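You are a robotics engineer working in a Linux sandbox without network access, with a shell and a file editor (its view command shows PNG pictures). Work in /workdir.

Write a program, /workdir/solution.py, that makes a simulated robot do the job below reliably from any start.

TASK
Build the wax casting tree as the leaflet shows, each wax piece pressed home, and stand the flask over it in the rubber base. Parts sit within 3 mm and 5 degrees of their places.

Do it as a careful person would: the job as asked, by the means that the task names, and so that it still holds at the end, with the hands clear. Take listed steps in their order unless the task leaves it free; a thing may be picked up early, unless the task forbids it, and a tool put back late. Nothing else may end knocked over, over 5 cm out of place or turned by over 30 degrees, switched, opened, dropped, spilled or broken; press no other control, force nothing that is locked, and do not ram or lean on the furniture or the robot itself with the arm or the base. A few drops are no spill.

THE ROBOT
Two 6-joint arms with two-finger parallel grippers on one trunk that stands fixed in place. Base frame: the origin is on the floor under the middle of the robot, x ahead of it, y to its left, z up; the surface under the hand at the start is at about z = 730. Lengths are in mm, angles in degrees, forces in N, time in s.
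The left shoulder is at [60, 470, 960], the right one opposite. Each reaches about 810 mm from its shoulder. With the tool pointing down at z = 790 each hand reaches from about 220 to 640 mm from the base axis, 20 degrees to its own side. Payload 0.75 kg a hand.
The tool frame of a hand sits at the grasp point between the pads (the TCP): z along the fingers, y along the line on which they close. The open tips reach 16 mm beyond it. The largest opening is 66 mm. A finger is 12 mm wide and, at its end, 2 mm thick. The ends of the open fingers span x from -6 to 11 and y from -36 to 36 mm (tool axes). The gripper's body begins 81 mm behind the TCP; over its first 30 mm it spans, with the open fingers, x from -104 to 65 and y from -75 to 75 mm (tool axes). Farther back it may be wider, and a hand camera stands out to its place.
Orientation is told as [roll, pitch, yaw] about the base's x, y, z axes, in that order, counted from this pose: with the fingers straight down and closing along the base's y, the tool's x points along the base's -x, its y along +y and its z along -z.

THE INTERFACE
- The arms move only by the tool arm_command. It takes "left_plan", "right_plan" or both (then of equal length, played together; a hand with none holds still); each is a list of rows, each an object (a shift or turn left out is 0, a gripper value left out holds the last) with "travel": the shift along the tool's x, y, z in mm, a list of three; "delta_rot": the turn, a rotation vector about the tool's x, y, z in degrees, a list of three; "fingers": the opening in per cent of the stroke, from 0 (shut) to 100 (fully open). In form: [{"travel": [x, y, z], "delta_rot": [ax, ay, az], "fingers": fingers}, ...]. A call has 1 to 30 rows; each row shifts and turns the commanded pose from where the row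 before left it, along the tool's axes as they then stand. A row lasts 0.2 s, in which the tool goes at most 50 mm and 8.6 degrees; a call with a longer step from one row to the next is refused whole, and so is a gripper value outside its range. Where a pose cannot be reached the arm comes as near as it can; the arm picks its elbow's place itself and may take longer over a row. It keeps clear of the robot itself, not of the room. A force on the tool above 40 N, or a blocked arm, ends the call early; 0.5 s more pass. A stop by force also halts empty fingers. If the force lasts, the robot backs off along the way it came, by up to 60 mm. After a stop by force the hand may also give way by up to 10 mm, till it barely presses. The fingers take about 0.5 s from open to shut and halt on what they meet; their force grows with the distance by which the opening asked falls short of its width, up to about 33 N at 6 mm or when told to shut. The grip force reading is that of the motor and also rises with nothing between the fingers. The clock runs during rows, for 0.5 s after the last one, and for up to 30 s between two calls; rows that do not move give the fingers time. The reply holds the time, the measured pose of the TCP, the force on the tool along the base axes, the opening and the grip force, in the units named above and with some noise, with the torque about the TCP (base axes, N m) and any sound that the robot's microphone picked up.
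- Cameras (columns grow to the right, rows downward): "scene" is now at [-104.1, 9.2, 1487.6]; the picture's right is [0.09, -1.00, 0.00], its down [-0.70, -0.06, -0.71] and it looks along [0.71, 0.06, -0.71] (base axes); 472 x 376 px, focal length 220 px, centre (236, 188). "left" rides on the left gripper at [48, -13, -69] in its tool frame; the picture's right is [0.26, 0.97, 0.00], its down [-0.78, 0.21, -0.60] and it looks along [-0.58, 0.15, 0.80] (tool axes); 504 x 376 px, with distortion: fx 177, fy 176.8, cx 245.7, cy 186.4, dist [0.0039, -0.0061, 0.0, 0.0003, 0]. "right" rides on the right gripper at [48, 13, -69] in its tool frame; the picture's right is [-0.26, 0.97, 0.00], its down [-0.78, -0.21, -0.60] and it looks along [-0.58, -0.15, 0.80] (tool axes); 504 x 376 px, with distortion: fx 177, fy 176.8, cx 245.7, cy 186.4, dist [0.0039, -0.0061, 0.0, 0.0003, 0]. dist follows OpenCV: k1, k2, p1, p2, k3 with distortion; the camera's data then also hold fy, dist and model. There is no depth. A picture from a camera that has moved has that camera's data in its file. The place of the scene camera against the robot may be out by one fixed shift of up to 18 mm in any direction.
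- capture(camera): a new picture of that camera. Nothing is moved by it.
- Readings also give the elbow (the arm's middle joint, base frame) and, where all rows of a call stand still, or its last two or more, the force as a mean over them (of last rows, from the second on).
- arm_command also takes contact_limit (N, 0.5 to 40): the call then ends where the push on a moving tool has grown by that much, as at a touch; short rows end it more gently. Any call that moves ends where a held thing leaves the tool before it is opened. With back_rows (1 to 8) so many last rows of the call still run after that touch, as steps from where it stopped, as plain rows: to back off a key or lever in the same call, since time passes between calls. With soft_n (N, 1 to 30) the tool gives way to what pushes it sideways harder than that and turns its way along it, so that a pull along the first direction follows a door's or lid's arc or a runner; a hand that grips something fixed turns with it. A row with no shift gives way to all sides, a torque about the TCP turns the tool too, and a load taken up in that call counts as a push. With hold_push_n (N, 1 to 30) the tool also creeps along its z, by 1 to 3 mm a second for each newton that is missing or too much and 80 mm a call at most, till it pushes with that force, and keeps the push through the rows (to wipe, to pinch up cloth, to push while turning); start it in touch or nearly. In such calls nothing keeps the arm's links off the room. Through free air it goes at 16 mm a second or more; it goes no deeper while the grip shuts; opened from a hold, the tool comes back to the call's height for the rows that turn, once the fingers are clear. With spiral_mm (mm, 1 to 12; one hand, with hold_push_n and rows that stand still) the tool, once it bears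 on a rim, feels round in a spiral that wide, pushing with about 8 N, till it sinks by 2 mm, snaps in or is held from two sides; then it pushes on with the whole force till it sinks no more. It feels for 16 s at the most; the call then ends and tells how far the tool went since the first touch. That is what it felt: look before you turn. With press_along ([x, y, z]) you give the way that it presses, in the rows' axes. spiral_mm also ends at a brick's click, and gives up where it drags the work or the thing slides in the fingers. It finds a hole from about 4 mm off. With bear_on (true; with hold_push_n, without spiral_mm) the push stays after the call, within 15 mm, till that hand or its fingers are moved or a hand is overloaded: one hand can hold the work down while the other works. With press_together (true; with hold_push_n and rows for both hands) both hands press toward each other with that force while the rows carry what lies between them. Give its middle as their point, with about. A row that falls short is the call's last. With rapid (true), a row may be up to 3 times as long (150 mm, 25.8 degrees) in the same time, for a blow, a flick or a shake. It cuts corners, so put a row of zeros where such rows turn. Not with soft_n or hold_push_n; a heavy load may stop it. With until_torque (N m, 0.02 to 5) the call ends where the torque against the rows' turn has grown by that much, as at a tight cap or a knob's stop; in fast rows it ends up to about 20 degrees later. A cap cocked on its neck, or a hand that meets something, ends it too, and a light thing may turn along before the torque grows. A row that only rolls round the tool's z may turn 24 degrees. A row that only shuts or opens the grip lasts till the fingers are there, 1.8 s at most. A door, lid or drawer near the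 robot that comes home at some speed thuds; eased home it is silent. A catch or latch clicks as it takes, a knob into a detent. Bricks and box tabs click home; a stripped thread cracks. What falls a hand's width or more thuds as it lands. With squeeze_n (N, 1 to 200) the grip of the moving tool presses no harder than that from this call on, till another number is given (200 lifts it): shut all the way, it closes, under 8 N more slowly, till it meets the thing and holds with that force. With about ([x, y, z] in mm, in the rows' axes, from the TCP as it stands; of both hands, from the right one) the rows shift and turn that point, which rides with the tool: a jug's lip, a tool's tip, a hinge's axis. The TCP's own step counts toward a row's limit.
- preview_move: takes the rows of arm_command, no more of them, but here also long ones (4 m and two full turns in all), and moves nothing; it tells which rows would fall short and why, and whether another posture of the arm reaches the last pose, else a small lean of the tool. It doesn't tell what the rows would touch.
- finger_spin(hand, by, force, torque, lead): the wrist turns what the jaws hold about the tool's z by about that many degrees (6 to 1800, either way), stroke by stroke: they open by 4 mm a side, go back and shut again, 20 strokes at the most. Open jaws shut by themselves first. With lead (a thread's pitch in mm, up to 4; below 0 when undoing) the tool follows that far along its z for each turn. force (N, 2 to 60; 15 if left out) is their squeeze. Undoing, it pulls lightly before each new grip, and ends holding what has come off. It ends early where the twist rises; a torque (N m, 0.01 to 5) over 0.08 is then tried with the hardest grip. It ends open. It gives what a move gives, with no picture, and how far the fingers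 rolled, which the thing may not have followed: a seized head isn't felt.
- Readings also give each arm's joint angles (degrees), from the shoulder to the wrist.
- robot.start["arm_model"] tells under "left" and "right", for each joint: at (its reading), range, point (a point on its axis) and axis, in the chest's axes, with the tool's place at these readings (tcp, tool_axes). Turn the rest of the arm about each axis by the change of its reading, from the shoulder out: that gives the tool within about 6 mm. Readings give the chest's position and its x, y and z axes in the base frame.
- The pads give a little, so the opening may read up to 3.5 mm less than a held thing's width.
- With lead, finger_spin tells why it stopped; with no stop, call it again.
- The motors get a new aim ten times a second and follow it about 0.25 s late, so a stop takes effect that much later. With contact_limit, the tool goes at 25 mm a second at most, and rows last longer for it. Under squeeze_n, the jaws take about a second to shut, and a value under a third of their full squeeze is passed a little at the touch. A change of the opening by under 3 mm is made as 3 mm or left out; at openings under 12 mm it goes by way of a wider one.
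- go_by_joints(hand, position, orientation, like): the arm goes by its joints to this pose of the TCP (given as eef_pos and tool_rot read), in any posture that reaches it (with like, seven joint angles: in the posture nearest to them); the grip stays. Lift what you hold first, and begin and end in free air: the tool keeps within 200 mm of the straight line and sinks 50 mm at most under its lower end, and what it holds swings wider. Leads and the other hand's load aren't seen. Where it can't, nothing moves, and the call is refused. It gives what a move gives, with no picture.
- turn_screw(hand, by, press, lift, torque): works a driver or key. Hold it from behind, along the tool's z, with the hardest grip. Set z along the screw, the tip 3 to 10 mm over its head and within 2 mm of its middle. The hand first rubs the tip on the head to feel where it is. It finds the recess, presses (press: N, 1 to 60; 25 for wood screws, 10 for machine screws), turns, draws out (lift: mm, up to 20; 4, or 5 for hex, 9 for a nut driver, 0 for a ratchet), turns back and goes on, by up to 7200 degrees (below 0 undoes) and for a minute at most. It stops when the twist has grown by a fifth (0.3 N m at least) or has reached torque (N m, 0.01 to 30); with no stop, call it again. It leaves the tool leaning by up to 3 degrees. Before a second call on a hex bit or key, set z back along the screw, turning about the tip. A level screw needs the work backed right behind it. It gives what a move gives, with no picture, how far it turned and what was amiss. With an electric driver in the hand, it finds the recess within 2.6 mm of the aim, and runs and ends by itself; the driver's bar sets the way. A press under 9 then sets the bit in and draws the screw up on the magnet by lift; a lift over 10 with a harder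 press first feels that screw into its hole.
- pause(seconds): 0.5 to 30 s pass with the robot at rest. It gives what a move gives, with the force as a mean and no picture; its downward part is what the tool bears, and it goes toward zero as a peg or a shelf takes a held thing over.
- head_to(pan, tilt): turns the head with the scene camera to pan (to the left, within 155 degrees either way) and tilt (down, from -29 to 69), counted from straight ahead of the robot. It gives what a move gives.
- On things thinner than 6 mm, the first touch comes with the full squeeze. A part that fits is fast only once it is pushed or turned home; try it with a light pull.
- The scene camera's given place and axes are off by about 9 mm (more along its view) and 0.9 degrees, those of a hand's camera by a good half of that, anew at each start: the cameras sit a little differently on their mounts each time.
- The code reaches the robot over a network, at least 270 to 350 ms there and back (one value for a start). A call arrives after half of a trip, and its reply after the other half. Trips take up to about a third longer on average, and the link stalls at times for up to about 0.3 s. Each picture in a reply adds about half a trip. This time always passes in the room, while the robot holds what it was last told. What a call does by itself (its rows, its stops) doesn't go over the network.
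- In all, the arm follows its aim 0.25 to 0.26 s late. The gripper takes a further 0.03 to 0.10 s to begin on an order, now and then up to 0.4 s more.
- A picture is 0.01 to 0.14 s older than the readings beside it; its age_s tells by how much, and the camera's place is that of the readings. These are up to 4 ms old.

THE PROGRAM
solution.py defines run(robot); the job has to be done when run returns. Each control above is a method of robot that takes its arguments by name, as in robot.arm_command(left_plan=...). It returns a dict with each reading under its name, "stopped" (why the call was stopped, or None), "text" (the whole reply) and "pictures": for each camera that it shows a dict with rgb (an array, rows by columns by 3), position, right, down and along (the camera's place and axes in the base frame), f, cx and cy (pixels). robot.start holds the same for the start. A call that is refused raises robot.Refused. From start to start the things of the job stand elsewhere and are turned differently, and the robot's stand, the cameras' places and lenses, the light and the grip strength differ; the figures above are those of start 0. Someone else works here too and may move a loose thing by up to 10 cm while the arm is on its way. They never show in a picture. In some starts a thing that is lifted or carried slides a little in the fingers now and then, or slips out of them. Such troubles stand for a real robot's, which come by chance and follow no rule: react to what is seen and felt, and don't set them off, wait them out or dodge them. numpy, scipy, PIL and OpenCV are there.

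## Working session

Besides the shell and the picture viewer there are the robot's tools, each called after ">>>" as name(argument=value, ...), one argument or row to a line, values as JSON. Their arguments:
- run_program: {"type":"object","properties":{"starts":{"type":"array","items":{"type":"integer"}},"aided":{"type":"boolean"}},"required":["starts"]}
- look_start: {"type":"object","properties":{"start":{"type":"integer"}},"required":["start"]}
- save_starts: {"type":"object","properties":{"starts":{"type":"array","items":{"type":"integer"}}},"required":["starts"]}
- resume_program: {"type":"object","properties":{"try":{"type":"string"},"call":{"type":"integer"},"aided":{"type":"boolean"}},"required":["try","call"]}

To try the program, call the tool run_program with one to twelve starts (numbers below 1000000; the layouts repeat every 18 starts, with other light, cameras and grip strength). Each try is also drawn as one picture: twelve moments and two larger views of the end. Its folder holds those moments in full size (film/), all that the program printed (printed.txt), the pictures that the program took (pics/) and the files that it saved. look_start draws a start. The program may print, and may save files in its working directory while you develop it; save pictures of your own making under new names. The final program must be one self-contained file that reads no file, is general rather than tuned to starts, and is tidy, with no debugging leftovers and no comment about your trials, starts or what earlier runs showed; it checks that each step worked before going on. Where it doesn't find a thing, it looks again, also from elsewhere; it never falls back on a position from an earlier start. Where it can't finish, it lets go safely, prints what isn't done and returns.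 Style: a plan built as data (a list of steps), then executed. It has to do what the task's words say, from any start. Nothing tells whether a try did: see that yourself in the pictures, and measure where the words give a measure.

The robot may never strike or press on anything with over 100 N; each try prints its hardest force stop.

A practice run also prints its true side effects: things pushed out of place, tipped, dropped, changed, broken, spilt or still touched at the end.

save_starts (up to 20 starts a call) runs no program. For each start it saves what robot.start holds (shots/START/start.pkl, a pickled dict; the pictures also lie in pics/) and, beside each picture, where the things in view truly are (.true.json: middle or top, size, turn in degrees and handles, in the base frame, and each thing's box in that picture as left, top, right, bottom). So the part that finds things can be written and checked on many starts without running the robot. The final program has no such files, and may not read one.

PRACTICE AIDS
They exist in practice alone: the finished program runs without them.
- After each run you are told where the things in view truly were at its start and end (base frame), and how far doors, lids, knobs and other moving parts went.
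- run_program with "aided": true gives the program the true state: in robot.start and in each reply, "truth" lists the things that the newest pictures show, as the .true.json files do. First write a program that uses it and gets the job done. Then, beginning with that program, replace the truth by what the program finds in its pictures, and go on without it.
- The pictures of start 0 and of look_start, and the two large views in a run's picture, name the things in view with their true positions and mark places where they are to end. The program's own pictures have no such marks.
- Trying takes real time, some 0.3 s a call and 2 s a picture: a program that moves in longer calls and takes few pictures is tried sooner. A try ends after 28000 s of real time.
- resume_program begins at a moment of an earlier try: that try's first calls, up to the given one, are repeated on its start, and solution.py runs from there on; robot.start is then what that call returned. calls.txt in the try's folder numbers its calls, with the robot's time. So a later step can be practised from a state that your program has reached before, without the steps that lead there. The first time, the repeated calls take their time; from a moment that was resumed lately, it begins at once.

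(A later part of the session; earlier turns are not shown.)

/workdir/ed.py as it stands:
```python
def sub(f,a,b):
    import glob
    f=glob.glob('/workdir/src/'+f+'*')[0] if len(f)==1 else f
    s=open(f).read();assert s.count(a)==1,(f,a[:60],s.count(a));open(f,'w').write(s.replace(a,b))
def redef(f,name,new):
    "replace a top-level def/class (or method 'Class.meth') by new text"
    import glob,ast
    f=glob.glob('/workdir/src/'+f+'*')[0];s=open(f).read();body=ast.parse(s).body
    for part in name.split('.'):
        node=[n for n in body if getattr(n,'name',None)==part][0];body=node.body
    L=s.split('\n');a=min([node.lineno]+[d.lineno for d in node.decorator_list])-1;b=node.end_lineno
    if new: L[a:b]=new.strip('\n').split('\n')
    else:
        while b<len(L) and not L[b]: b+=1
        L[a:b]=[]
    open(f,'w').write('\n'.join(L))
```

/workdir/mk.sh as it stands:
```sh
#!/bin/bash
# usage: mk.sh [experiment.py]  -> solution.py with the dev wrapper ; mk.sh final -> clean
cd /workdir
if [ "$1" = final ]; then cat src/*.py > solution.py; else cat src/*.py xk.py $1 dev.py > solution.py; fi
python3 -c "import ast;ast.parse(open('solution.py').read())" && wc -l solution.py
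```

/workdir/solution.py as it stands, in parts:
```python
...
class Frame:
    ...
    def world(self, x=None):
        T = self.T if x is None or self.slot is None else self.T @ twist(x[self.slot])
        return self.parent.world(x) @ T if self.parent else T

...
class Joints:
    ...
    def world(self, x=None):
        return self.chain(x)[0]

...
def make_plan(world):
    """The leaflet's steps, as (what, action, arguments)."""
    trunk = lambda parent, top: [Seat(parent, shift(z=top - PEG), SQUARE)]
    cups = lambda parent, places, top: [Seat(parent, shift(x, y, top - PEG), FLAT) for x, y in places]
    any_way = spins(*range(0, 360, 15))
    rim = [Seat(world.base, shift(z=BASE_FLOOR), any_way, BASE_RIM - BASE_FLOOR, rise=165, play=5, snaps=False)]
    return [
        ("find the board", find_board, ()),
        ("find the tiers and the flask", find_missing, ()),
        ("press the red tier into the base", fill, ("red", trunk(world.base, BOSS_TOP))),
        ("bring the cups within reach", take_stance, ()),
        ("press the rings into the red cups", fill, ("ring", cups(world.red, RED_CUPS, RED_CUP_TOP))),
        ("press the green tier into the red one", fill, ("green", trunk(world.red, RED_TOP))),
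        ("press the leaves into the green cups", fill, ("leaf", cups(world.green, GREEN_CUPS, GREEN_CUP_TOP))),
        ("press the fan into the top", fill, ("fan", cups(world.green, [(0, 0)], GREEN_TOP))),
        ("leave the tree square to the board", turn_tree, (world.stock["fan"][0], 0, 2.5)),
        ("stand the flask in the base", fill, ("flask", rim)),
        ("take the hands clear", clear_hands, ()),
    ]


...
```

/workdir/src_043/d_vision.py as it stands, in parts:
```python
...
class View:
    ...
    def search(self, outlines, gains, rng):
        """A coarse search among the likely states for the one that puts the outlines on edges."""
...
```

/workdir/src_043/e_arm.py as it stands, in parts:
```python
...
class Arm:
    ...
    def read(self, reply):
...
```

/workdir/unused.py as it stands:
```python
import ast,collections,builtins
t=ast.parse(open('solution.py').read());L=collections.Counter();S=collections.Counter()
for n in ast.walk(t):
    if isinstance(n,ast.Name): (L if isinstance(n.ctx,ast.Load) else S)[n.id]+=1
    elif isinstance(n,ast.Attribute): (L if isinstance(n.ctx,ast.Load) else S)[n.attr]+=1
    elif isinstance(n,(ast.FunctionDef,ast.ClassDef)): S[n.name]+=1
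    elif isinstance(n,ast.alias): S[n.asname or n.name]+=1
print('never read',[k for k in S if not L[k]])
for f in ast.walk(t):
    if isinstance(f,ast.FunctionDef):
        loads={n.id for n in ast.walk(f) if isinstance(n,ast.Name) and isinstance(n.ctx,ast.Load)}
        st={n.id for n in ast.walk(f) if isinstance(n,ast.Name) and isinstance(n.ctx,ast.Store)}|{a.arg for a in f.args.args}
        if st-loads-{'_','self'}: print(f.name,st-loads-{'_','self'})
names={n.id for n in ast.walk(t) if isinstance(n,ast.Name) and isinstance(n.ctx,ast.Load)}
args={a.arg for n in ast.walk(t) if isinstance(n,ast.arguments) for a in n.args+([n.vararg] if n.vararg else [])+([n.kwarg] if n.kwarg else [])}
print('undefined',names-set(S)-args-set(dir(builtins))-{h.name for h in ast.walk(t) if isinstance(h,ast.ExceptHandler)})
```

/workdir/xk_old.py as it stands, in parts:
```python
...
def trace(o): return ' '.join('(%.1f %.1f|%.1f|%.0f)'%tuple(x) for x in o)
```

```bash
cd /workdir && python3 - <<'E'
import re,glob,numpy as np
np.set_printoptions(suppress=True,precision=1,linewidth=170)
for f in sorted(glob.glob('runs/04[1236]_start*/trace.txt')):
    T=open(f).read()
    rel=re.findall(r'released (\w+) at \[(.*?)\] sup \S+ base \[(.*?)\]',T)
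    w=lambda a,p:(a+p/2)%p-p/2
    flat=[w(float(a.split()[5]),180) for n,a,b in rel if n in('ring','leaf','fan')]
    tiers=[w(float(a.split()[5]),90) for n,a,b in rel if n in('red','green')]
    base={n:float(b.split()[5]) for n,a,b in rel}
    print(f[5:17],'tiers',np.array(tiers),'flat',np.array(flat),'base at fan %.1f flask %.1f'%(base.get('fan',np.nan),base.get('flask',np.nan)),'turned' if re.search(r'step 8.*\n.*STASH\n(?!.*step 9)',T) else '')
E
```

```text
041_start108 tiers [-0.2 -0.2] flat [-0.2  1.5  1.4 -0.1  0.7  0.7  0.6  1.   1.9] base at fan -1.2 flask -0.9 
041_start109 tiers [-0.2  0.4] flat [-0.3 -0.2 -0.3 -0.1  0.6  0.4  0.   0.9  0.9] base at fan -1.8 flask -1.9 
041_start111 tiers [-0.4 -0.2] flat [ 0.7  0.9  0.3  0.   0.3  0.6 -0.3  0.6  1.9] base at fan 0.1 flask -0.1 
041_start112 tiers [-0.2  0.1] flat [-0.1  0.1  0.1  0.4 -1.6 -0.8 -0.9 -0.2  1.3 -2.2  0.2] base at fan 1.0 flask 1.3 
041_start114 tiers [0.1 0.3] flat [ 1.2 -0.4  0.1  0.6  0.8  0.7  0.   0.7 -1.2 -0.7] base at fan 29.6 flask -0.5 turned
041_start115 tiers [ 0.  -0.3] flat [-0.3  0.2  0.7 -0.4  1.1  0.5  0.1  0.2  0.4  0.9] base at fan 20.7 flask -0.3 turned
041_start117 tiers [ 0.5 -0.4] flat [ 0.3 -0.2 -0.1 -0.8 -0.6 -0.1 -0.1 -0.6  0.3] base at fan 15.5 flask -1.2 turned
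041_start118 tiers [0.1 0.1] flat [ 0.2  0.3  0.5 -0.4  2.2  0.5  0.4  0.6  2.9] base at fan -1.0 flask -0.9 
041_start119 tiers [ 0.6 -0.4] flat [ 0.1 -0.1  0.4  0.2 -0.2 -0.1 -0.8 -0.2 -0.6  1.6 -0.6 -0.7 -1.6] base at fan -1.1 flask -1.1 
041_start121 tiers [-0.7 -0.4] flat [ 0.8 -0.1  0.4  0.5  0.9  0.7  1.1  0.9  2.3] base at fan -2.4 flask 1.2 turned
041_start123 tiers [1.1 0.3] flat [ 0.  -1.1  0.4 -1.  -2.1 -1.4 -1.1  0.9 -1.9  1.  -3.1] base at fan 0.1 flask -1.4 
041_start125 tiers [-0.1 -0.4] flat [-0.1  0.3  0.7 -0.5  0.6  1.2  0.9  0.7  2.4] base at fan 3.2 flask 0.7 turned
042_start126 tiers [-0.2  0.1] flat [ 0.1 -0.4  0.1  1.   1.2  1.9  1.4  1.5  1.4] base at fan 0.8 flask 1.3 
042_start127 tiers [-0.2 -0.2] flat [-1.  -0.2 -0.2 -0.3  0.4  0.6  0.5  0.3  1.4] base at fan -1.2 flask -1.8 
042_start128 tiers [0.3 0.2] flat [-0.3 -0.6  0.5 -0.1  0.7  0.3  1.5  0.6  1.9] base at fan -0.2 flask -0.2 
042_start130 tiers [-0.4  0.2] flat [-0.3 -0.4  0.4 -0.5 -1.3 -0.3  1.   0.5  0.9 -0.8 -0.8] base at fan -3.5 flask 1.3 turned
042_start131 tiers [0.7 0.5] flat [-0.4  0.1 -0.7 -0.1  0.3  0.8  0.5  0.3  0.9] base at fan 2.3 flask -0.0 turned
042_start132 tiers [-1.1 -0.1] flat [ 0.4 -0.3  1.6  0.7  1.5  1.9  0.8  1.3 -0.5  1.8] base at fan 29.8 flask 0.4 turned
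042_start133 tiers [-2.1 -0.4] flat [ 0.4  0.3  0.3 -0.1 -0.9  0.  -0.4 -0.3  1.4 -0.6] base at fan 31.1 flask 1.4 turned
042_start134 tiers [ 0.1 -0.3] flat [ 1.1 -0.9  0.8  0.4  0.7  0.3  1.   0.7  1.1] base at fan -2.9 flask -0.2 turned
042_start137 tiers [0.4 0. ] flat [ 0.4 -0.1 -0.2  0.9  0.9 -1.  -1.2  0.3 -0.3  2.  -1.4 -0.5 -1.7] base at fan -4.6 flask -2.1 turned
042_start138 tiers [-0.8  0.3] flat [-0.1  0.2  0.6 -0.3  1.3  1.6  1.3  0.9  1.5] base at fan 2.1 flask 1.8 
042_start140 tiers [ 0.  -0.4] flat [ 0.4  0.  -0.3  0.3  0.4 -0.5  0.   1.2  0.8] base at fan -3.3 flask 0.7 turned
042_start142 tiers [0.3] flat [] base at fan nan flask nan 
043_start142 tiers [-0.2  0.1] flat [-0.2 -0.5 -1.1 -0.1  0.4 -0.3 -0.7 -0.5  0.5] base at fan 22.7 flask nan turned
043_start144 tiers [0.1 0.1] flat [-0.4  0.1  1.2  0.7  0.6  1.9  1.2  1.   1. ] base at fan 1.5 flask 1.8 
043_start145 tiers [-0.6  0. ] flat [-0.4  0.8  0.9  0.6  1.   0.6  1.4  1.2  1.1] base at fan -0.3 flask -0.1 
043_start147 tiers [-0.1  0.2] flat [0.  0.2 1.  0.1 1.  1.2 1.  0.6 2.6] base at fan 3.8 flask 0.5 turned
043_start149 tiers [0.6 0. ] flat [0.9 1.6 1.  1.1 0.6 0.8 0.5 0.6 1.4] base at fan 5.7 flask -0.8 turned
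043_start150 tiers [-0.4  0.1] flat [ 0.6  1.4  0.6  0.7  1.2  0.4  1.  -0.3 -1.4  1.6] base at fan 29.7 flask 0.8 turned
043_start151 tiers [0.3 0.1] flat [-0.4 -0.8  0.2 -0.4  0.8  0.1  1.4  0.6  0.2  0.4] base at fan 28.8 flask -2.0 turned
043_start153 tiers [-0.5 -0.4] flat [ 0.1  0.7  0.8  0.   0.5  0.6  0.3 -0.2  1.5] base at fan 20.0 flask 0.6 turned
043_start157 tiers [-0.4  0.6] flat [-0.4 -0.5 -0.5  0.7  0.7  1.7 -0.1  0.9  0.4] base at fan 0.1 flask -1.1 
043_start159 tiers [ 0.5 -0.4] flat [ 0.1  0.4 -1.3 -1.  -1.4 -0.3 -0.7  1.1 -1.2  1.3 -1.3] base at fan -3.9 flask -0.8 turned
043_start160 tiers [-0.3 -0.4] flat [0.1 0.4 0.1 0.8 0.6 0.7 0.6 0.  0.6] base at fan 19.5 flask -1.7 turned
043_start161 tiers [-0.2  0.2] flat [-0.3 -0.5 -0.1  0.5  0.9 -0.9  1.1  1.3  1.8] base at fan -2.3 flask -3.6 
046_start162 tiers [0.4 0.5] flat [ 0.9  0.   0.3 -0.3  0.2  1.1  0.5  1.2  0.5] base at fan -2.6 flask -2.6 
046_start163 tiers [-0.1  0.4] flat [ 0.5 -0.4  0.3  1.3  1.1  0.5  0.7  1.6  1.3] base at fan 1.3 flask 0.4 
046_start165 tiers [ 0.  -0.1] flat [-0.2 -0.4  0.   0.1  2.2  1.5  0.6  0.6  1.1] base at fan -1.7 flask -1.3 
046_start166 tiers [ 0.2 -0.2] flat [-0.2 -0.6  0.1  0.5 -2.2 -1.3  0.7 -1.  -0.1 -1.3 -1.9] base at fan -1.4 flask -1.3 
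046_start168 tiers [-0.7  0.2] flat [ 0.2 -0.4  0.3  0.3  0.6  0.6  0.3  0.7 -0.8  0.2] base at fan 26.4 flask 0.8 turned
046_start169 tiers [ 0.8 -0.2] flat [ 0.   0.4 -0.1  0.1  0.   0.8 -1.5 -1.   0.3  0.8] base at fan 27.5 flask -1.3 turned
046_start171 tiers [ 0.7 -0.1] flat [-0.8  0.9  1.4 -0.5  0.9  0.1  0.6 -0.2  0.5] base at fan 20.3 flask -1.5 turned
046_start173 tiers [-0.6  0.1] flat [-0.7 -0.8  0.4 -0.7 -0.1 -0.9  1.3 -0.3  0.1  0.  -1.6 -0.3 -0.9] base at fan 1.4 flask 1.2 
046_start175 tiers [-0.3 -0.1] flat [1.8 0.5 0.9 0.3 0.5 1.7 1.7 1.1 1.3] base at fan 1.7 flask 1.9 
046_start177 tiers [0.1 0.6] flat [-0.7 -1.2 -0.4 -0.1 -2.1 -2.  -0.7  0.2 -1.2  2.3 -1.4] base at fan -1.7 flask -2.1 
046_start178 tiers [ 0.2 -0.1] flat [-0.5 -0.1  0.5  1.4  0.5 -0.2  0.6 -0.2  1.2] base at fan 12.1 flask -1.8 turned
046_start179 tiers [ 0.  -1.3] flat [ 0.3 -0.8  0.7 -0.2  0.5  0.3  0.7  0.4  0.7] base at fan 2.9 flask 4.2 
```

```bash
cd /workdir && awk -F'[[ ]' '$2>=289 && $2<=382' runs/046_start162/trace.txt | grep -v "confirm\|STASH" | cut -c1-250; echo; awk -F'[[ ]' '$2>=234 && $2<=317' runs/046_start178/trace.txt | grep -v "confirm\|STASH" | cut -c1-250
```

```text
[289 670s]  released leaf at [-0.   0.1 -0.1 -0.5  0.1  0.2] sup 0.94/148 base [ 0.3 -0.8 -0.1 -0.   0.1  0.7]
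[289 670s] PICK left leaf at [-19.9 240.    4.9] tilt 42 askew 0 to [ 17.7 -17.7  31.5]    cpu 87
[299 690s]  shut: off [-0.1  0.5 -0.2  0.1 -0.4  0.5] gap 3.6 F [6. 0. 1.]
[301 694s]   study 1 sup 0.62/48 f0.68 at [-29.4 258.8 -49.6  -2.1  -0.   -1.9] sd [0.69 1.57 0.89] slip [ 0.3 -0.1  0.7 -0.4 -1.6  0.1]
[301 694s]  held: gap 3.6 slip [ 0.3 -0.1  0.7 -0.4 -1.6  0.1] F [-0.  1.  0.]
[303 703s]   observer True [-153.  -45.  100.] own [-8. 87. 97.]
[305 703s]   study 11 sup 0.89/66 f0.90 at [ 0.   1.7 29.6  2.2 -0.2  0.2] sd [0.22 0.32 0.17] slip [ 1.  -0.1  0.3 -0.2 -0.1  0.2]
[308 707s]   study 11 sup 0.90/67 f0.93 at [ 1.4  1.3 14.4  0.1 -0.2  0.5] sd [0.2  0.31 0.15] slip [ 1.1 -0.1  0.3 -0.1 -0.3  0.3]
[314 717s]   lower True (-0.7 -0.4|12.5|3) (-1.0 -0.3|9.6|1) (0.6 0.6|10.4|1) (0.6 0.7|9.3|4) (0.0 0.6|9.4|0) (0.8 0.7|9.0|3)
[316 725s]   enter None 4~: (0.5 1.4|8.9|2) 4~: (3.4 0.9|8.9|10) []
[319 726s]   study 11 sup 0.89/71 f0.97 at [ 3.3 -0.5  9.   1.1 -0.1  0.3] sd [0.2  0.36 0.16] slip [ 1.1 -0.2  0.4 -0.1  1.4  0.3]
[322 731s]   study 11 sup 0.78/70 f0.93 at [ 3.4  0.9 19.1  1.6  0.1  0.7] sd [0.2  0.32 0.16] slip [ 1.1 -0.1  0.5 -0.2  1.7  0.5]
[325 735s]   study 11 sup 0.88/71 f0.99 at [ 1.7 -0.6 18.2 -0.   0.1  0.4] sd [0.2  0.31 0.15] slip [ 1.2 -0.1  0.4 -0.1  1.8  0.6]
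[330 744s]   lower False (-1.2 -0.6|14.2|-4) (2.2 -0.1|15.6|-0) (-0.3 -0.2|12.3|-4) (1.0 -0.1|12.6|0) (-2.2 -0.7|8.9|-1)
[333 747s]   study 11 sup 0.84/71 f0.98 at [-3.1  2.5 20.5 -0.2 -0.7  0.2] sd [0.2  0.36 0.15] slip [ 1.2 -0.2  0.2 -0.   1.8  0.6]
[336 751s]   study 11 sup 0.96/71 f0.97 at [-0.7  0.6 15.  -0.2 -0.4  0.2] sd [0.19 0.3  0.14] slip [ 1.2 -0.2  0.3  0.2  1.7  0.7]
[339 758s]   lower True (-1.4 -0.8|12.1|2) (-0.4 -0.5|10.7|3) (-0.5 -0.1|8.1|4)
[340 761s]   enter None 4~: (4.0 -0.1|8.3|10) []
[343 763s]   study 11 sup 0.87/63 f0.87 at [ 0.9 -0.7  7.8 -0.4  0.   0.4] sd [0.2  0.37 0.16] slip [ 1.4 -0.2  0.3  0.1  1.8  0.8]
[344 768s]   TROUBLE the leaf does not go in
[346 773s]   observer True [-159.  -64.   68.] own [-7. 90. 95.]
[348 773s]   study 11 sup 0.93/66 f0.91 at [ 2.2 -0.8 33.4  0.   0.5  0.3] sd [0.19 0.26 0.16] slip [ 1.6 -0.1  0.2  0.   1.7  0.8]
[351 778s]   study 11 sup 0.94/71 f0.95 at [ 1.  -0.2 16.2 -0.4 -0.   0. ] sd [0.19 0.25 0.14] slip [ 1.4 -0.1  0.2 -0.1  1.3  0.8]
[355 786s]   lower True (-0.5 -0.7|13.7|4) (-0.7 -0.7|10.4|1) (0.3 0.6|9.5|1) (0.4 0.5|8.9|3)
[357 794s]   enter None 4~: (1.1 0.8|8.8|5) 4~: (4.2 0.9|8.8|10) []
[360 795s]   study 11 sup 0.93/72 f0.96 at [ 4.5 -1.6  9.2  1.3  0.1  0.8] sd [0.18 0.29 0.15] slip [ 1.3 -0.1  0.3 -0.   2.9  0.9]
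[363 800s]   study 11 sup 0.85/67 f0.90 at [ 5.3 -1.8 20.5  1.7  0.2  1.3] sd [0.19 0.26 0.15] slip [ 1.5 -0.2  0.2 -0.2  3.4  1. ]
[366 805s]   study 11 sup 0.85/69 f0.92 at [ 2.3  0.4 16.9 -0.9 -0.4  0.3] sd [0.19 0.25 0.15] slip [ 1.3 -0.1  0.3 -0.1  2.4  1.1]
[372 815s]   lower True (-1.1 -1.2|14.5|-5) (-0.3 -1.2|12.7|-1) (-0.0 -1.0|11.3|0) (1.4 -0.1|11.7|3) (0.5 -0.2|10.3|1) (0.2 -0.2|8.8|2)
[373 819s]   enter None 4~: (-0.5 -1.0|0.9|5) []
[376 821s]   study 11 sup 0.89/58 f0.92 at [-0.2 -0.3  1.2  0.9  0.1 -0.3] sd [0.22 0.38 0.14] slip [ 1.2 -0.   0.4 -0.   2.9  1.1]
[378 826s]   push 8: (-0.1 -1.0|0.8|7) 12: (-0.3 -1.1|-0.1|14) ['snap']
[382 833s]  released leaf at [-0.1  0.1 -0.2 -0.6 -0.1  1.1] sup 0.90/149 base [ 1.4 -1.2 -0.1 -0.   0.1  0.1]
[382 833s] PICK left leaf at [-20.  190.1   4.9] tilt 42 askew 0 to [17.7 17.7 31.5]    cpu 106

[234 551s]  released ring at [-0.1 -0.  -0.  -0.2  0.1  1.4] sup 0.94/118 base [-0.9  0.2  0.   0.1  0.1 16.6]
[234 551s] === step 5 press the green tier into the red one cpu 62
[234 551s] PICK right green at [-135.6 -283.5   -0.4] tilt 35 askew 0 to [ 0.   0.  36.5]    cpu 62
[242 572s]  shut: off [ 0.3 -0.7  0.1 -0.1  0.   0.4] gap 10.7 F [-5.  2.  0.]
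[244 575s]   study 1 sup 0.83/345 f1.00 at [208.9 232.8 -22.1  -0.8  -0.7 -43.2] sd [0.86 0.41 0.4 ] slip [-0.8  0.1 -0.4  0.7  0.1 -0.2]
[244 575s]  held: gap 10.7 slip [-0.8  0.1 -0.4  0.7  0.1 -0.2] F [-3. -1. -0.]
[249 606s]   observer True [-178.   11.   90.] own [ 12. -88. 118.]
[251 606s]   study 11 sup 0.83/339 f1.00 at [-1.   1.5 29.1  0.7 -0.1 -0.1] sd [0.15 0.16 0.14] slip [-0.8  0.1 -0.3  0.4  0.2 -0.3]
[254 610s]   study 11 sup 0.81/341 f1.00 at [ 0.4  0.9 14.2  0.3 -0.3 -0.3] sd [0.14 0.16 0.12] slip [-0.8  0.1 -0.2  0.3  0.1 -0.5]
[257 616s]   lower True (-2.0 -1.3|10.2|3) (0.1 -0.5|10.5|1) (0.8 -0.3|8.2|3)
[260 628s]   enter None 4~: (0.9 -1.3|8.8|-0) 4~: (0.8 1.1|7.2|11) 5~: (-0.0 -1.9|8.1|2) []
[263 629s]   study 11 sup 0.82/324 f1.00 at [-1.2  0.5  8.   2.   1.7  0.4] sd [0.14 0.17 0.13] slip [-0.8  0.1 -0.3 -0.1  1.7 -2.4]
[266 634s]   study 11 sup 0.81/333 f1.00 at [-1.8  0.6 16.7  2.1  1.3  0.4] sd [0.14 0.16 0.12] slip [-0.7  0.1 -0.4 -0.2  1.6 -2.6]
[269 638s]   study 11 sup 0.79/332 f1.00 at [ 2.8 -0.9 13.6  0.6 -0.4  0.2] sd [0.13 0.15 0.12] slip [-0.8  0.1 -0.3 -0.3  1.7 -2.7]
[271 644s]   lower True (-0.0 -0.3|10.7|1) (1.5 -0.7|9.0|1)
[274 654s]   enter None 4~: (0.6 -1.4|8.8|-2) 4~: (2.5 -1.0|8.6|10) 5~: (0.6 -1.7|8.6|5) []
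[277 656s]   study 11 sup 0.79/335 f1.00 at [-2.5  1.1  9.1  1.5  0.9  0.3] sd [0.13 0.16 0.12] slip [-0.7  0.2 -0.4 -0.1  2.7 -3.3]
[280 661s]   study 11 sup 0.81/329 f1.00 at [-4.3  1.2 22.9  1.4  1.2  0.2] sd [0.14 0.16 0.12] slip [-0.8  0.2 -0.2 -0.3  2.6 -3.3]
[283 666s]   study 11 sup 0.80/327 f1.00 at [-0.5 -1.7 16.1  0.3 -0.1  0.1] sd [0.13 0.16 0.12] slip [-0.8  0.2 -0.2 -0.3  2.6 -3.3]
[287 674s]   lower True (-1.1 -0.0|13.7|3) (0.5 -0.4|11.8|1) (0.7 -0.6|10.3|2) (0.2 -0.0|7.9|3)
[290 685s]   enter None 4~: (-0.7 -1.3|7.1|1) 4~: (0.9 0.4|6.7|12) 5~: (-0.3 -1.0|7.7|0) []
[293 687s]   study 11 sup 0.73/316 f1.00 at [-1.1  1.   7.9  1.8  0.9  0.8] sd [0.14 0.17 0.12] slip [-0.7  0.2 -0.3 -0.1  3.8 -3.8]
[294 691s]   TROUBLE the green does not go in
[296 696s]   observer True [-166.  -17.   71.] own [ 16. -88. 112.]
[298 696s]   study 11 sup 0.79/329 f1.00 at [ 1.7 -1.1 29.9  0.2 -0.5 -0. ] sd [0.13 0.14 0.12] slip [-0.6  0.1 -0.2  0.   3.8 -3.9]
[301 701s]   study 11 sup 0.76/329 f1.00 at [ 0.8 -0.6 17.   0.2 -0.6  0.2] sd [0.13 0.14 0.11] slip [-0.8  0.1 -0.1  0.1  3.7 -3.8]
[305 709s]   lower True (-0.4 -0.2|14.7|1) (1.0 -0.5|13.1|1) (-0.1 -0.4|10.3|3) (0.6 -0.6|8.1|2)
[307 716s]   enter None 4~: (1.3 -0.5|11.6|-0) 4~: (-1.3 -0.8|2.2|2) []
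[310 718s]   study 11 sup 0.74/315 f1.00 at [-0.2 -0.2  0.8  0.5 -0.2 -0. ] sd [0.14 0.16 0.11] slip [-0.7  0.1 -0.3  0.   3.9 -4. ]
[313 725s]   push 8: (-0.4 -0.6|0.0|7) 12: (-0.3 -0.7|-0.2|15) 16: (-0.2 -0.8|-1.0|19) ['snap']
[317 732s]  released green at [ 0.  -0.1 -0.1  0.5  0.1 -0.1] sup 0.75/409 base [ 0.2 -0.4 -0.   0.1  0.2 12.9]
[317 732s] === step 6 press the leaves into the green cups cpu 80
[317 732s] PICK left leaf at [-20.  289.9   4.8] tilt 42 askew 0 to [-17.7 -17.7  31.5]    cpu 80
```

```bash
cd /workdir && cat > p.py <<'E'
from ed import *
sub('k','(world.stock["fan"][0], 0, 2.5)','(world.stock["fan"][0], 0, 1.8)')
E
python3 p.py && ./mk.sh final && cp -r src src_046 && awk 'length>120' solution.py | wc -l; python3 unused.py; python3 -m pyflakes solution.py 2>&1 | head; grep -n -i "open(\|pickle\|truth\|debug\|trial\|start [0-9]\|run [0-9]\|TODO\|print(" solution.py; echo; sed -n 1,60p solution.py; grep -n "#" solution.py | grep -v "^[0-9]*:# ----" | cut -c1-170
```

```text
2236 solution.py
0
never read ['run', '_']
undefined set()
python3.13: No module named pyflakes
2167:            print(f"Trying again: {trouble}.")
2224:            print(f"{verdict}: {trouble}.")
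2234:            print("Not done: " + "; ".join(step[0] for step in plan[number:]) + ".")
2236:        print(f"Done: {what}.")

"""Builds the wax casting tree and stands the flask over it.

Every thing is a solid model whose outline is fitted to the camera pictures. One Kalman filter
holds the places of the things together with the errors of the arms and of the cameras.
Lengths are in mm and joint angles in degrees.
"""
import contextlib
import functools
import itertools

import cv2
import numpy as np
from scipy.linalg import block_diag
from scipy.spatial import ConvexHull
from scipy.spatial.distance import cdist
from scipy.spatial.transform import Rotation

# ------------------------------------------------------------------------------------ geometry

EX, EY, EZ = np.eye(3)
DEG = np.pi / 180


class Trouble(Exception):
    """A step could not be done."""


def unit(v):
    return v / np.maximum(np.linalg.norm(v, axis=-1, keepdims=True), 1e-12)


def skew(v):
    return np.array([[0, -v[2], v[1]], [v[2], 0, -v[0]], [-v[1], v[0], 0]])


def turn(vector):
    """The rotation matrix of a rotation vector in radians."""
    angle = max(np.linalg.norm(vector), 1e-12)
    K = skew(np.asarray(vector) / angle)
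    return np.eye(3) + np.sin(angle) * K + (1 - np.cos(angle)) * K @ K


def pose(R=np.eye(3), p=(0, 0, 0)):
    T = np.eye(4)
    T[:3, :3], T[:3, 3] = R, p
    return T


def shift(x=0, y=0, z=0):
    return pose(p=(x, y, z))


def spin(degrees, axis=EZ):
    return pose(turn(axis * degrees * DEG))


def spins(*angles):
    return np.array([spin(angle) for angle in angles])


228:# How each material looks beside the board: log(R/G), log(G/B) and a share of log brightness.
233:# The sizes of the kit. Places on the board are counted from under the middle of the base, heights from a part's foot.
418:HEAD_HEIGHT = 1350.0  # only the scene camera is higher than this
453:        glare = np.maximum(self.colour[..., 1] - self.colour[..., 2] - 60, 0) / 100  # overexposed yellow is pale
510:        visible &= (inner != BOARD) | (eye[2] > HEAD_HEIGHT)  # close up, its edge is mixed up with shadows
659:JOINT_ERRORS = np.array([1.3, 0.7, 0.8, 3, 2, 3, 0.4, 0.4, 0.4, 0.3]) * DEG  # six offsets and four flexes
660:STOPS = np.array([180, 69.5, 180, 180, 180, 180])  # the farthest aim of each joint in a push
767:# Each joint is a spring (N m a degree) between its aim and its angle. Within a band of lag (degrees)
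768:# friction holds it and it only creeps (time constant in s); the readings show a share of that friction.
999:KNOCK = spread((4, 4, 3), (3, 3, 6))  # how far the base may be jolted in its ring
1072:STRAY = 100.0  # how far someone else may move a loose thing
1073:SWAY = 4.0  # the room that a carried thing gets to sag and swing, for each newton of its weight
1250:# The pictures from which the arms' errors are first learnt: hand, place on the board, direction of the camera.
1536:# Where a flat piece is widest, how wide it is there, and how high its edges lie when it is on its side.
1542:# These grips only serve to set a thing down in a handier way.
1545:# How a thing is set down on the bare board: how far it leans, and how it is turned about its own axis.
1800:# The flask's way into the rim: height over its seat, tilt and sideways shift of its foot.
```

```bash
cd /workdir && cat src/g_motion* src/h_search*
```

```text
# -------------------------------------------------------------------------------------- motion

PARKED = np.array([0, 0, 105, 0, 62, 0.0])
HOVER = 25.0
STRAY = 100.0  # how far someone else may move a loose thing
SWAY = 4.0  # the room that a carried thing gets to sag and swing, for each newton of its weight


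class Room:
    """The free space of an arm, at one opening and with its load, above a floor and among all that stands still."""

    def __init__(self, world, arm, gap, spare=(), alone=False, floor=0):
        bodies = [body for body in world.things + world.fixtures if body not in spare and body is not arm.held]
        solids, other = [(body.shape, body.world(), 0) for body in bodies], world.other(arm)
        descent, parts = (other.move.seat.rise, other.parts + [other.held]) if other.held else (0, other.parts)
        for drop in () if alone else np.linspace(0, descent, int(descent / 35 + 1.9)):
            solids += [(body.shape, shift(z=-drop) @ body.world(), 6) for body in parts]
        self.solids = [(shape, inverse(T), margin) for shape, T, margin in solids]
        self.bounds = np.array([[*carry(T, shape.middle), shape.radius + margin] for shape, T, margin in solids])
        loose = [body for body in bodies if body.name in LOOSE and not body.placed]
        self.loose = np.reshape([[*body.middle[:2], carry(body.world(), body.shape.corners)[:, 2].max(),
                                  body.shape.half[0]] for body in loose], (-1, 4))
        self.arm, self.gap, self.floor, self.rng = arm, gap, floor, world.rng
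        probes = carry(arm.held.T, arm.held.shape.probes) if arm.held and arm.held not in spare else []
        self.load = np.array([[*probe, 0 if alone else SWAY * arm.weight] for probe in probes])

    def gaps(self, q, within=15):
        """The arm's clearance in a posture from each solid and, last, from the floor."""
        points, radii = self.arm.balls(q, self.gap, self.load)
        gaps = np.minimum(np.r_[(cdist(self.bounds[:, :3], points) - radii).min(1) - self.bounds[:, 3],
                                (points[:, 2] - radii).min() - self.floor], within)
        for i in np.flatnonzero(gaps[:-1] < within):
            shape, T, margin = self.solids[i]
            gaps[i] = shape.clearance(carry(T, points), radii + margin, within)
        return gaps

    def at(self, q, within=15):
        return -np.inf if np.isnan(q).any() else self.gaps(q, within).min()

    def leeway(self, q, stray=STRAY):
        """The arm's clearance in a posture, wherever the loose things may have strayed to."""
        points, radii = self.arm.balls(q, self.gap, self.load)
        aside = cdist(self.loose[:, :2], points[:, :2]) - self.loose[:, 3:] - stray
        return (np.maximum(aside, points[:, 2] - self.loose[:, 2:3]) - radii).min(initial=STRAY)

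    def route(self, start, goal, patience):
        """The corners of a free joint path, or None.

        Two trees grow from its ends: first upwards, to pass high over the loose things, then by chance.
        """
        place = lambda q: self.arm.kinematics.forward(q)[:2, 3]
        ends = [(q, self.gaps(q, 20) - 0.5, place(q), self.leeway(q) - 5) for q in (start, goal)]

        def clear(q, need):
            eased = np.minimum(*(gaps + need / 12 * np.abs(q - end).max() for end, gaps, _, _ in ends))
            return (self.gaps(q, 20) > np.minimum(need, eased)).all()

        def aloft(q):
            return self.leeway(q) > min(20, *(room + max(np.hypot(*place(q) - xy) - 25, 0) for _, _, xy, room in ends))

        def free(a, b):
            return all(aloft(q) and clear(q, 16) if attempt < 24 else clear(q, 16 - attempt / 40)
                       for q in self.rng.permutation(np.linspace(a, b, int(np.abs(b - a).max() / 1.2) + 2)))

        trees = [[start]], [[goal]]
        for attempt in range(patience if ends[1][1].min() > -1 else 0):
            mine, theirs = trees[attempt % 2], trees[1 - attempt % 2]
            if attempt:
                path = mine[-1] if attempt < 24 else mine[self.rng.integers(len(mine))]
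                step = np.array([0, -3.0, 0, 0, 0, 0]) + self.rng.normal(size=6) * (attempt >= 24) * [3, 3, 4, 5, 5, 5]
                q = path[-1] + step * (1 if attempt < 24 else self.rng.uniform(0.4, 3))
                if not (within_limits(q) and free(path[-1], q)):
                    continue
                mine.append(path + [q])
            rest = theirs[-1] if attempt < 24 else min(theirs, key=lambda way: way[-1][1] + self.rng.normal(0, 8))
            if free(mine[-1][-1], rest[-1]):
                corners = (mine[-1] + rest[::-1])[::-1 if attempt % 2 else 1]
                for i in range(len(corners) - 2, 0, -1):
                    if free(corners[i - 1], corners[i + 1]):
                        del corners[i]
                return corners
        return None


def check_hold(arm):
    if arm.held and arm.gap < arm.move.grip.width * 0.5 - 0.5:
        raise Lost(arm.held)


def is_parked(arm):
    return np.abs(arm.q - PARKED).max() < 5


def travel(world, arm, goal, gap=None, speed=35, priority=True, floor=0):
    """Takes an arm to a posture round all obstacles; an empty hand goes to the given opening.

    An arm with priority has the other one parked if that is in its way.
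    """
    other = world.other(arm)
    priority = priority and not other.held and not is_parked(other)
    for _ in range(3):
        corners = Room(world, arm, max(arm.gap, gap or 0), floor=floor).route(arm.q, goal, 16 if priority else 300)
        if corners:
            done = arm.follow([q for a, b in zip(corners, corners[1:]) for q in arm.glide(a, b, speed)], gap)
            check_hold(arm)
            if done:
                return
        elif priority:
            priority = False
            with contextlib.suppress(Trouble):
                park(world, other)
        else:
            break
    raise Trouble(f"the {arm.name} arm finds no free way")


def park(world, arm, priority=False):
    if not is_parked(arm):
        travel(world, arm, PARKED, speed=45, priority=priority)


def clear_hands(world):
    for arm in world.arms:
        park(world, arm, priority=True)


def vantages(world, arm, points, eyes, floor):
    """Postures, turned by chance, that put the camera at the eyes with the points in view beside the hand."""
    rng, count, (x, y, _) = world.rng, len(eyes), (points.mean(0) - eyes).T
    yaws = np.arctan2(y, x) / DEG + rng.uniform(-55, 55, count)
    angles = np.c_[yaws, -rng.uniform(-5, 70, count), rng.normal(0, 10, count)]
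    poses = np.tile(np.eye(4), (count, 1, 1))
    poses[:, :3, :3] = Rotation.from_euler("ZYX", angles, degrees=True).as_matrix() @ TOOL_DOWN
    poses[:, :3, 3] = eyes - poses[:, :3, :3] @ arm.camera.T[:3, 3]
    postures = arm.angles_for(poses)
    rays = unit(points - eyes[:, None]) @ poses[:, :3, :3]
    seen = rays @ arm.camera.T[:3, :3]
    good = (np.abs(seen[..., :2]) < seen[..., 2:] * [1.1, 0.85]).all((1, 2)) & ~np.isnan(postures[:, 0])
    good = np.flatnonzero(good & (np.minimum(poses[:, 2, 3], eyes[:, 2]) > floor))
    hand = arm.covers + [arm.housing]
    for margin in (0.12 * EX, -0.12 * EX, 0.12 * EY, -0.12 * EY):
        sights = unit(rays[good] + margin).reshape(-1, 3)
        hits = first_hits(hand, [part.T for part in hand], arm.camera.T[:3, 3], sights)[1]
        good = good[(hits == ROOM).reshape(len(good), len(points)).all(1)]
    return postures[good], eyes[good]


def watch(world, arm, points, distances, cost, floor=0, ignored=()):
    """Takes an arm to the best place from which its camera has a clear view; tells if there is one.

    The cost is a function of the camera's positions, and floor is the least height of the hand.
    """
    rng, count = world.rng, 3000
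    away = Rotation.from_euler("ZY", rng.uniform((-180, -75), (180, -5), (count, 2)), degrees=True).apply(EX)
    eyes = points.mean(0) + away * rng.uniform(*distances, (count, 1))
    scene = [body for body in world.scene() if body not in arm.parts and body not in ignored]
    poses = [body.world() for body in scene]
    for point in points:
        eyes = eyes[first_hits(scene, poses, point, unit(eyes - point))[0] > np.linalg.norm(eyes - point, axis=1)]
    if not len(eyes):
        return False
    eyes = eyes[np.argsort(cost(eyes))[(rng.random(15000) ** 2 * len(eyes)).astype(int)]]
    postures, eyes = vantages(world, arm, points, eyes, max(floor, world.board.position[2]) + 25)
    effort = np.abs(postures - arm.q).max(1) + 5 * np.maximum(np.abs(postures[:, 3]) - 90, 0)
    postures = postures[np.argsort(cost(eyes) + 0.001 * effort)]
    room = Room(world, arm, arm.gap, floor=floor)
    ranks = np.unique((np.linspace(0, 1, 700, endpoint=False) ** 2 * len(postures)).astype(int))[:len(postures)]
    free = (posture for stray, need, tried in ((STRAY / 2, 17, ranks[:len(ranks) // 2]), (0, 12, ranks))
            for posture in postures[tried] if room.leeway(posture, stray) > 0 and room.at(posture, 18) > need)
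    for posture in itertools.islice(free, 3):
        try:
            travel(world, arm, posture, floor=floor)
            return True
        except Trouble:
            continue
    return False


# -------------------------------------------------------------------------------------- search

BOARD_HEIGHT = 739.0
WORK_AREA = np.array([[-235, -390], [170, 325]])
# The pictures from which the arms' errors are first learnt: hand, place on the board, direction of the camera.
FIRST_LOOKS = [("left", (-20, 150, 50), (-1, 0.3, 1.8)), ("left", (-20, 80, 50), (0, 1, 1.5)),
               ("right", (-30, -60, 50), (-1, -0.6, 1.8)), ("right", (-50, -20, 50), (0, -1, 1.2))]


class Snapshot:
    """A picture tied to the board, with all that was known to be in it; used to find a lost thing."""

    def __init__(self, world, view, lost):
        self.view, self.camera = view, inverse(world.board.world()) @ view.camera.world()
        self.eye = self.camera[:3, 3]
        self.scene = [body for body in world.scene() if body is not lost and body.name != "link"]
        self.poses = [inverse(world.board.world()) @ body.world() for body in self.scene]
        bare = box(range(-170, 140, 15), range(-320, 330, 15), [0])
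        pixels = self.pixels(bare)
        bare = pixels[view.inside(pixels) & (self.hits(bare)[1] == BOARD)]
        self.tint = np.median(view.at(view.look(0), bare), axis=0) if len(bare) else np.zeros(3)

    def pixels(self, points):
        return self.view.pixels(carry(inverse(self.camera), points))

    def hits(self, points):
        return first_hits(self.scene, self.poses, self.eye, unit(points - self.eye))

    def stain(self, points, material):
        """How surely the picture has the colour of a wax at each point, from 0 to 1."""
        pixels, (a, b) = self.pixels(points), LOOKS[material, :2]
        change = (self.view.at(self.view.look(0), pixels) - self.tint)[:, :2]
        likeness = (change @ [a, b] - np.abs(change @ [b, -a])) / (a * a + b * b)
        return np.clip((likeness - 0.25) / 0.3, 0, 1) * self.view.inside(pixels, 1)

    def spot_wax(self, shape, rejected):
        """Where the largest unexplained patch of a wax part's colour lies."""
        xs, ys = [np.arange(low, high, 2.5) for low, high in WORK_AREA.T]
        points = box(xs, ys, [0.4 * shape.radius])
        stain = self.stain(points, shape.material[0])
        marked = np.flatnonzero(stain)
        behind = self.hits(points[marked])[1]
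        stain[marked] *= np.isin(behind, (TABLE, BOARD, RUBBER, STEEL)) + 0.4 * (behind == WOOD)
        for body, T in zip(self.scene, self.poses):
            if body.shape.material[0] == shape.material[0]:
                aside = np.cross(unit(points[marked] - self.eye), carry(T, body.shape.middle) - self.eye)
                stain[marked] *= np.linalg.norm(aside, axis=1) > body.shape.radius
        for place in rejected:
            stain *= np.linalg.norm(points - place, axis=1) > 30
        density = cv2.GaussianBlur(stain.reshape(len(xs), len(ys)), (0, 0), shape.radius / 6).ravel()
        return points[density.argmax()] if density.max() > 0.04 else None

    def spot_flask(self, area, rejected):
        """The pose within an area at which the flask's holes and its dark mouth best match the picture."""
        holes = np.array([hole for hole in FLASK_HOLES if abs(wrap(hole[0])) < 40], float)
        places = box(*[np.arange(low, high, 3.0) for low, high in area.T], [0])
        places[(places[:, 0] < -200) | (places[:, 1] < -350), 2] = -9
        for place in rejected:
            places = places[np.linalg.norm((places - place)[:, :2], axis=1) > 15]
        facing = np.arctan2(*(self.eye - places).T[1::-1]) / DEG
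        light, scores, yaws = self.view.look(0)[..., 2].copy(), [], np.arange(-15, 15, 5)
        rings = np.array([np.c_[circle(radius, 12)[1:], np.full(12, FLASK_HEIGHT)] for radius in (52, 34)])
        around, mouth = self.view.at(light, self.pixels(places[:, None] + rings[:, None]))
        darkness = np.clip(around - mouth, -0.05, 0.12).mean(1)
        for yaw in yaws:
            angles = (facing[:, None] + yaw + holes[:, 0] + np.reshape([0, -15, 15], (3, 1, 1))) * DEG
            wall = np.stack([np.cos(angles), np.sin(angles), 0 * angles], -1) * FLASK_RADIUS + holes[:, 1:] * EZ
            pixels = self.pixels(places[:, None] + wall)
            hole, left, right = self.view.at(light, pixels)
            depth = np.minimum(left, right) - hole - np.abs(left - right) / 2
            scores.append((np.clip(depth, -0.03, 0.08) * self.view.inside(pixels).all(0)).mean(1) + 0.3 * darkness)
        i, j = np.unravel_index(np.argmax(scores), np.shape(scores))
        return shift(*places[j]) @ spin(facing[j] + yaws[i]) if scores[i][j] > 0.025 else None

    def spot(self, body, rejected):
        """Roughly where the middle of a lost thing is, on the board; None if it is not to be seen."""
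        if body.name != "flask":
            return self.spot_wax(body.shape, rejected)
        T = self.spot_flask(WORK_AREA, rejected)
        return None if T is None else carry(T, body.shape.middle)


def match_silhouettes(snapshots, shape, middle, rng):
    """The pose near a place at which a wax part best covers its colour in the snapshots; None if it is not there."""
    cell, cells = shape.radius / 13, 56
    grid, filling = box(*[(np.arange(cells) + 0.5 - cells / 2) * cell] * 2, [0]), shape.filling(0.75 * cell)
    centroid, screens = filling.mean(0), []
    for shot in snapshots:
        along = unit(middle - shot.eye)
        across = unit(np.cross(along, EZ))
        axes, far = np.array([across, np.cross(along, across), along]), np.linalg.norm(middle - shot.eye)
        points = middle + grid @ axes
        distance, material, _ = shot.hits(points)
        free = (distance > far - 15) & (material != shape.material[0]) & shot.view.inside(shot.pixels(points))
        screens.append((axes, far, np.float32((shot.stain(points, shape.material[0]) - 0.4) * free)))

    def cover(turns, shifts):
        """For each pose, the worth of the cells that the part covers, and their number."""
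        total = 0
        for axes, far, worth in screens:
            seen = np.float32((axes @ turns.as_matrix()) @ (filling - centroid).T + (shifts @ axes.T)[..., None])
            index = np.clip(seen[:, :2] * (far / cell) / (far + seen[:, 2:]) + cells / 2, 0, cells - 1).astype(int)
            covered = np.zeros((len(shifts), cells * cells), np.float32)
            np.put_along_axis(covered, index[:, 0] * cells + index[:, 1], 1, axis=1)
            total = total + np.array([covered @ worth, covered.sum(1)])
        return total

    centres = [np.average(grid[:, :2], 0, np.maximum(worth, 1e-6)) for _, _, worth in screens]
    offset = np.linalg.lstsq(np.vstack([axes[:2] for axes, _, _ in screens]), np.concatenate(centres), rcond=0.1)[0]
    x, y, z = np.vstack([np.tile(-EZ, (200, 1)), shape.downsides(1000, rng), unit(rng.normal(size=(1800, 3)))]).T
    turns = Rotation.from_euler("ZYZ", np.c_[rng.uniform(0, 2 * np.pi, len(x)), np.arccos(-z), np.arctan2(-y, x)])
    shifts = np.tile(offset, (len(x), 1))
    scores, _ = cover(turns, shifts)
    best = np.concatenate([group[np.argsort(-scores[group])[:12]] for group in np.split(np.arange(3000), [200, 1200])])
    for keep, size in zip((36, 24, 12, 8, 4, 3, 2, 1), (1, 0.8, 0.6, 0.5, 0.4, 0.3, 0.2, 0.2)):
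        pick = np.repeat(best, 700 // len(best)).reshape(len(best), -1)
        jitter = rng.standard_normal((*pick.shape, 6)) * spread(1.3 * cell, 8) * size
        jitter[:, 0] = 0
        jitter = jitter.reshape(-1, 6)
        turns, shifts = Rotation.from_rotvec(jitter[:, 3:]) * turns[pick.ravel()], shifts[pick.ravel()] + jitter[:, :3]
        scores, areas = cover(turns, shifts)
        best = scores.reshape(pick.shape).argmax(1) + np.arange(len(pick)) * pick.shape[1]
        best = best[np.argsort(-scores[best])[:keep]]
    i = best[0]
    if scores[i] < 0.12 * areas[i]:
        return None
    return pose(turns[i].as_matrix(), middle + shifts[i]) @ shift(*-centroid)


def overview(world):
    """A picture of the scene camera with both arms out of its way."""
    clear_hands(world)
    return View(world.ask("capture", camera="scene")["pictures"]["scene"], world.head)


def behold(world, arm, place, radius, distance, direction):
    """Fits a picture of a place on the board, taken as nearly as may be from a given direction."""
    points = carry(world.board.world(), place + radius * np.array([EX, -EX, EY, -EY]) + 0.5 * radius * EZ)
    wanted = points.mean(0) + distance * unit(direction)
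    cost = lambda eyes: np.linalg.norm(eyes - wanted, axis=1) / distance
    if not watch(world, arm, points, (0.7 * distance, 1.6 * distance), cost, safe_height(world)):
        return None
    view = arm.view()
    world.fit(view, arm)
    if world.board.samples > 100 and world.board.support < 0.25:
        world.refit(view, arm, arm.joints, 0.7 * JOINT_ERRORS, [world.board])
    return view


def nearest_free_arm(world, place):
    point, free = carry(world.board.world(), place), [arm for arm in world.arms if not arm.held]
    return min(free, key=lambda arm: np.linalg.norm(arm.kinematics.shoulder - point))


def safe_height(world):
    """How low a searching hand may go: above all things whose place is unknown."""
    return world.board.position[2] + (GREEN_TOP + 2 if world.flask in world.things else FLASK_HEIGHT)


def inspect(world, body, place):
    """Looks closely at a place and enters the lost thing if it is there."""
    arm, radius, shots = nearest_free_arm(world, place), body.shape.radius, []
    toward = arm.kinematics.shoulder - carry(world.board.world(), place)
    for side in (0,) if body is world.flask else (-50, 50):
        direction = carry(spin(side), unit(toward * [1, 1, 0])) + EZ
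        view = behold(world, arm, place, min(radius, 40), 70 + 2 * radius, direction)
        if view:
            shots.append(Snapshot(world, view, body))
    if not shots:
        return False
    if body is world.flask:
        T, sigma = shots[-1].spot_flask(place[:2] + [[-25], [25]], []), spread((3, 3, 2), (0.7, 0.7, 4))
    else:
        T, sigma = match_silhouettes(shots, body.shape, place, world.rng), spread(2, 4)
    if T is None:
        return False
    body.reset(world.board, T, np.zeros(6))
    for _ in range(2):
        body.loosen(sigma, shift(*body.shape.middle))
        shots[-1].view.fit([body], world.scene(arm) + [body], world.rng, [body])
    if body.support < body.least + 0.04 or body.samples < 60 or carry(body.T, body.shape.corners)[:, 2].min() < -14:
        return False
    world.things.append(body)
    body.misses = 0
    return True


def lookouts(world, body):
    """Snapshots in which to seek a lost thing: from the head, then from the hands over each quarter."""
    view = overview(world)
    world.fit(view)
    yield Snapshot(world, view, body)
    quarters = box((-110, 50), (-260, -80, 80, 240), [50])
    for place in quarters[np.argsort(cdist(quarters, [body.T[:3, 3]])[:, 0])]:
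        arm = nearest_free_arm(world, place)
        view = behold(world, arm, place, 30, 230, carry(spin(world.rng.uniform(120, 240)), [1, 0, 2]))
        if view:
            yield Snapshot(world, view, body)


def find(world, body):
    """Seeks a loose thing from scratch."""
    clear_hands(world)
    world.things = [thing for thing in world.things if thing is not body]
    for _ in range(2):
        rejected = []
        for shot in lookouts(world, body):
            place = shot.spot(body, rejected)
            if place is not None:
                if inspect(world, body, place):
                    return
                rejected.append(place)
    raise Trouble(f"the {body.name} is nowhere to be seen")


def find_board(world):
    """Finds the board with the base and the racked pieces, then checks it with both hand cameras."""
    kit = [world.board, world.base] + [piece for name in RACKS for piece in world.stock[name]]
    furniture = [world.body(name, world.board, np.eye(4)) for name in ("table", "leaflet")]
    poses = np.array([shift(x, y, BOARD_HEIGHT) @ spin(yaw)
                      for x, y, yaw in box(range(340, 680, 7), range(-300, 240, 7), (-8, -4, 0, 4, 8))])
    for pan, tilt in ((0, 52), (-12, 46), (12, 58)):
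        world.ask("head_to", pan=pan, tilt=tilt)
        picture = world.ask("capture", camera="scene")["pictures"]["scene"]
        world.head = Frame(world.belief, None, picture_pose(picture), spread((10, 10, 16), 0.8))
        view = overview(world)
        world.board.T = poses[len(poses) // 2]
        best = poses[view.scan(world.board, kit, kit + furniture, poses).argmax()]
        world.board.reset(None, best, spread((25, 25, 4), (0.1, 0.1, 2)))
        if view.fit(kit, kit + furniture, world.rng, [world.board]):
            break
    else:
        raise Trouble("the board is nowhere to be seen")
    world.things, world.fixtures = kit, world.fixtures + furniture
    for side, place, direction in FIRST_LOOKS:
        behold(world, getattr(world, side), np.array(place), 30, 260, np.array(direction))
```

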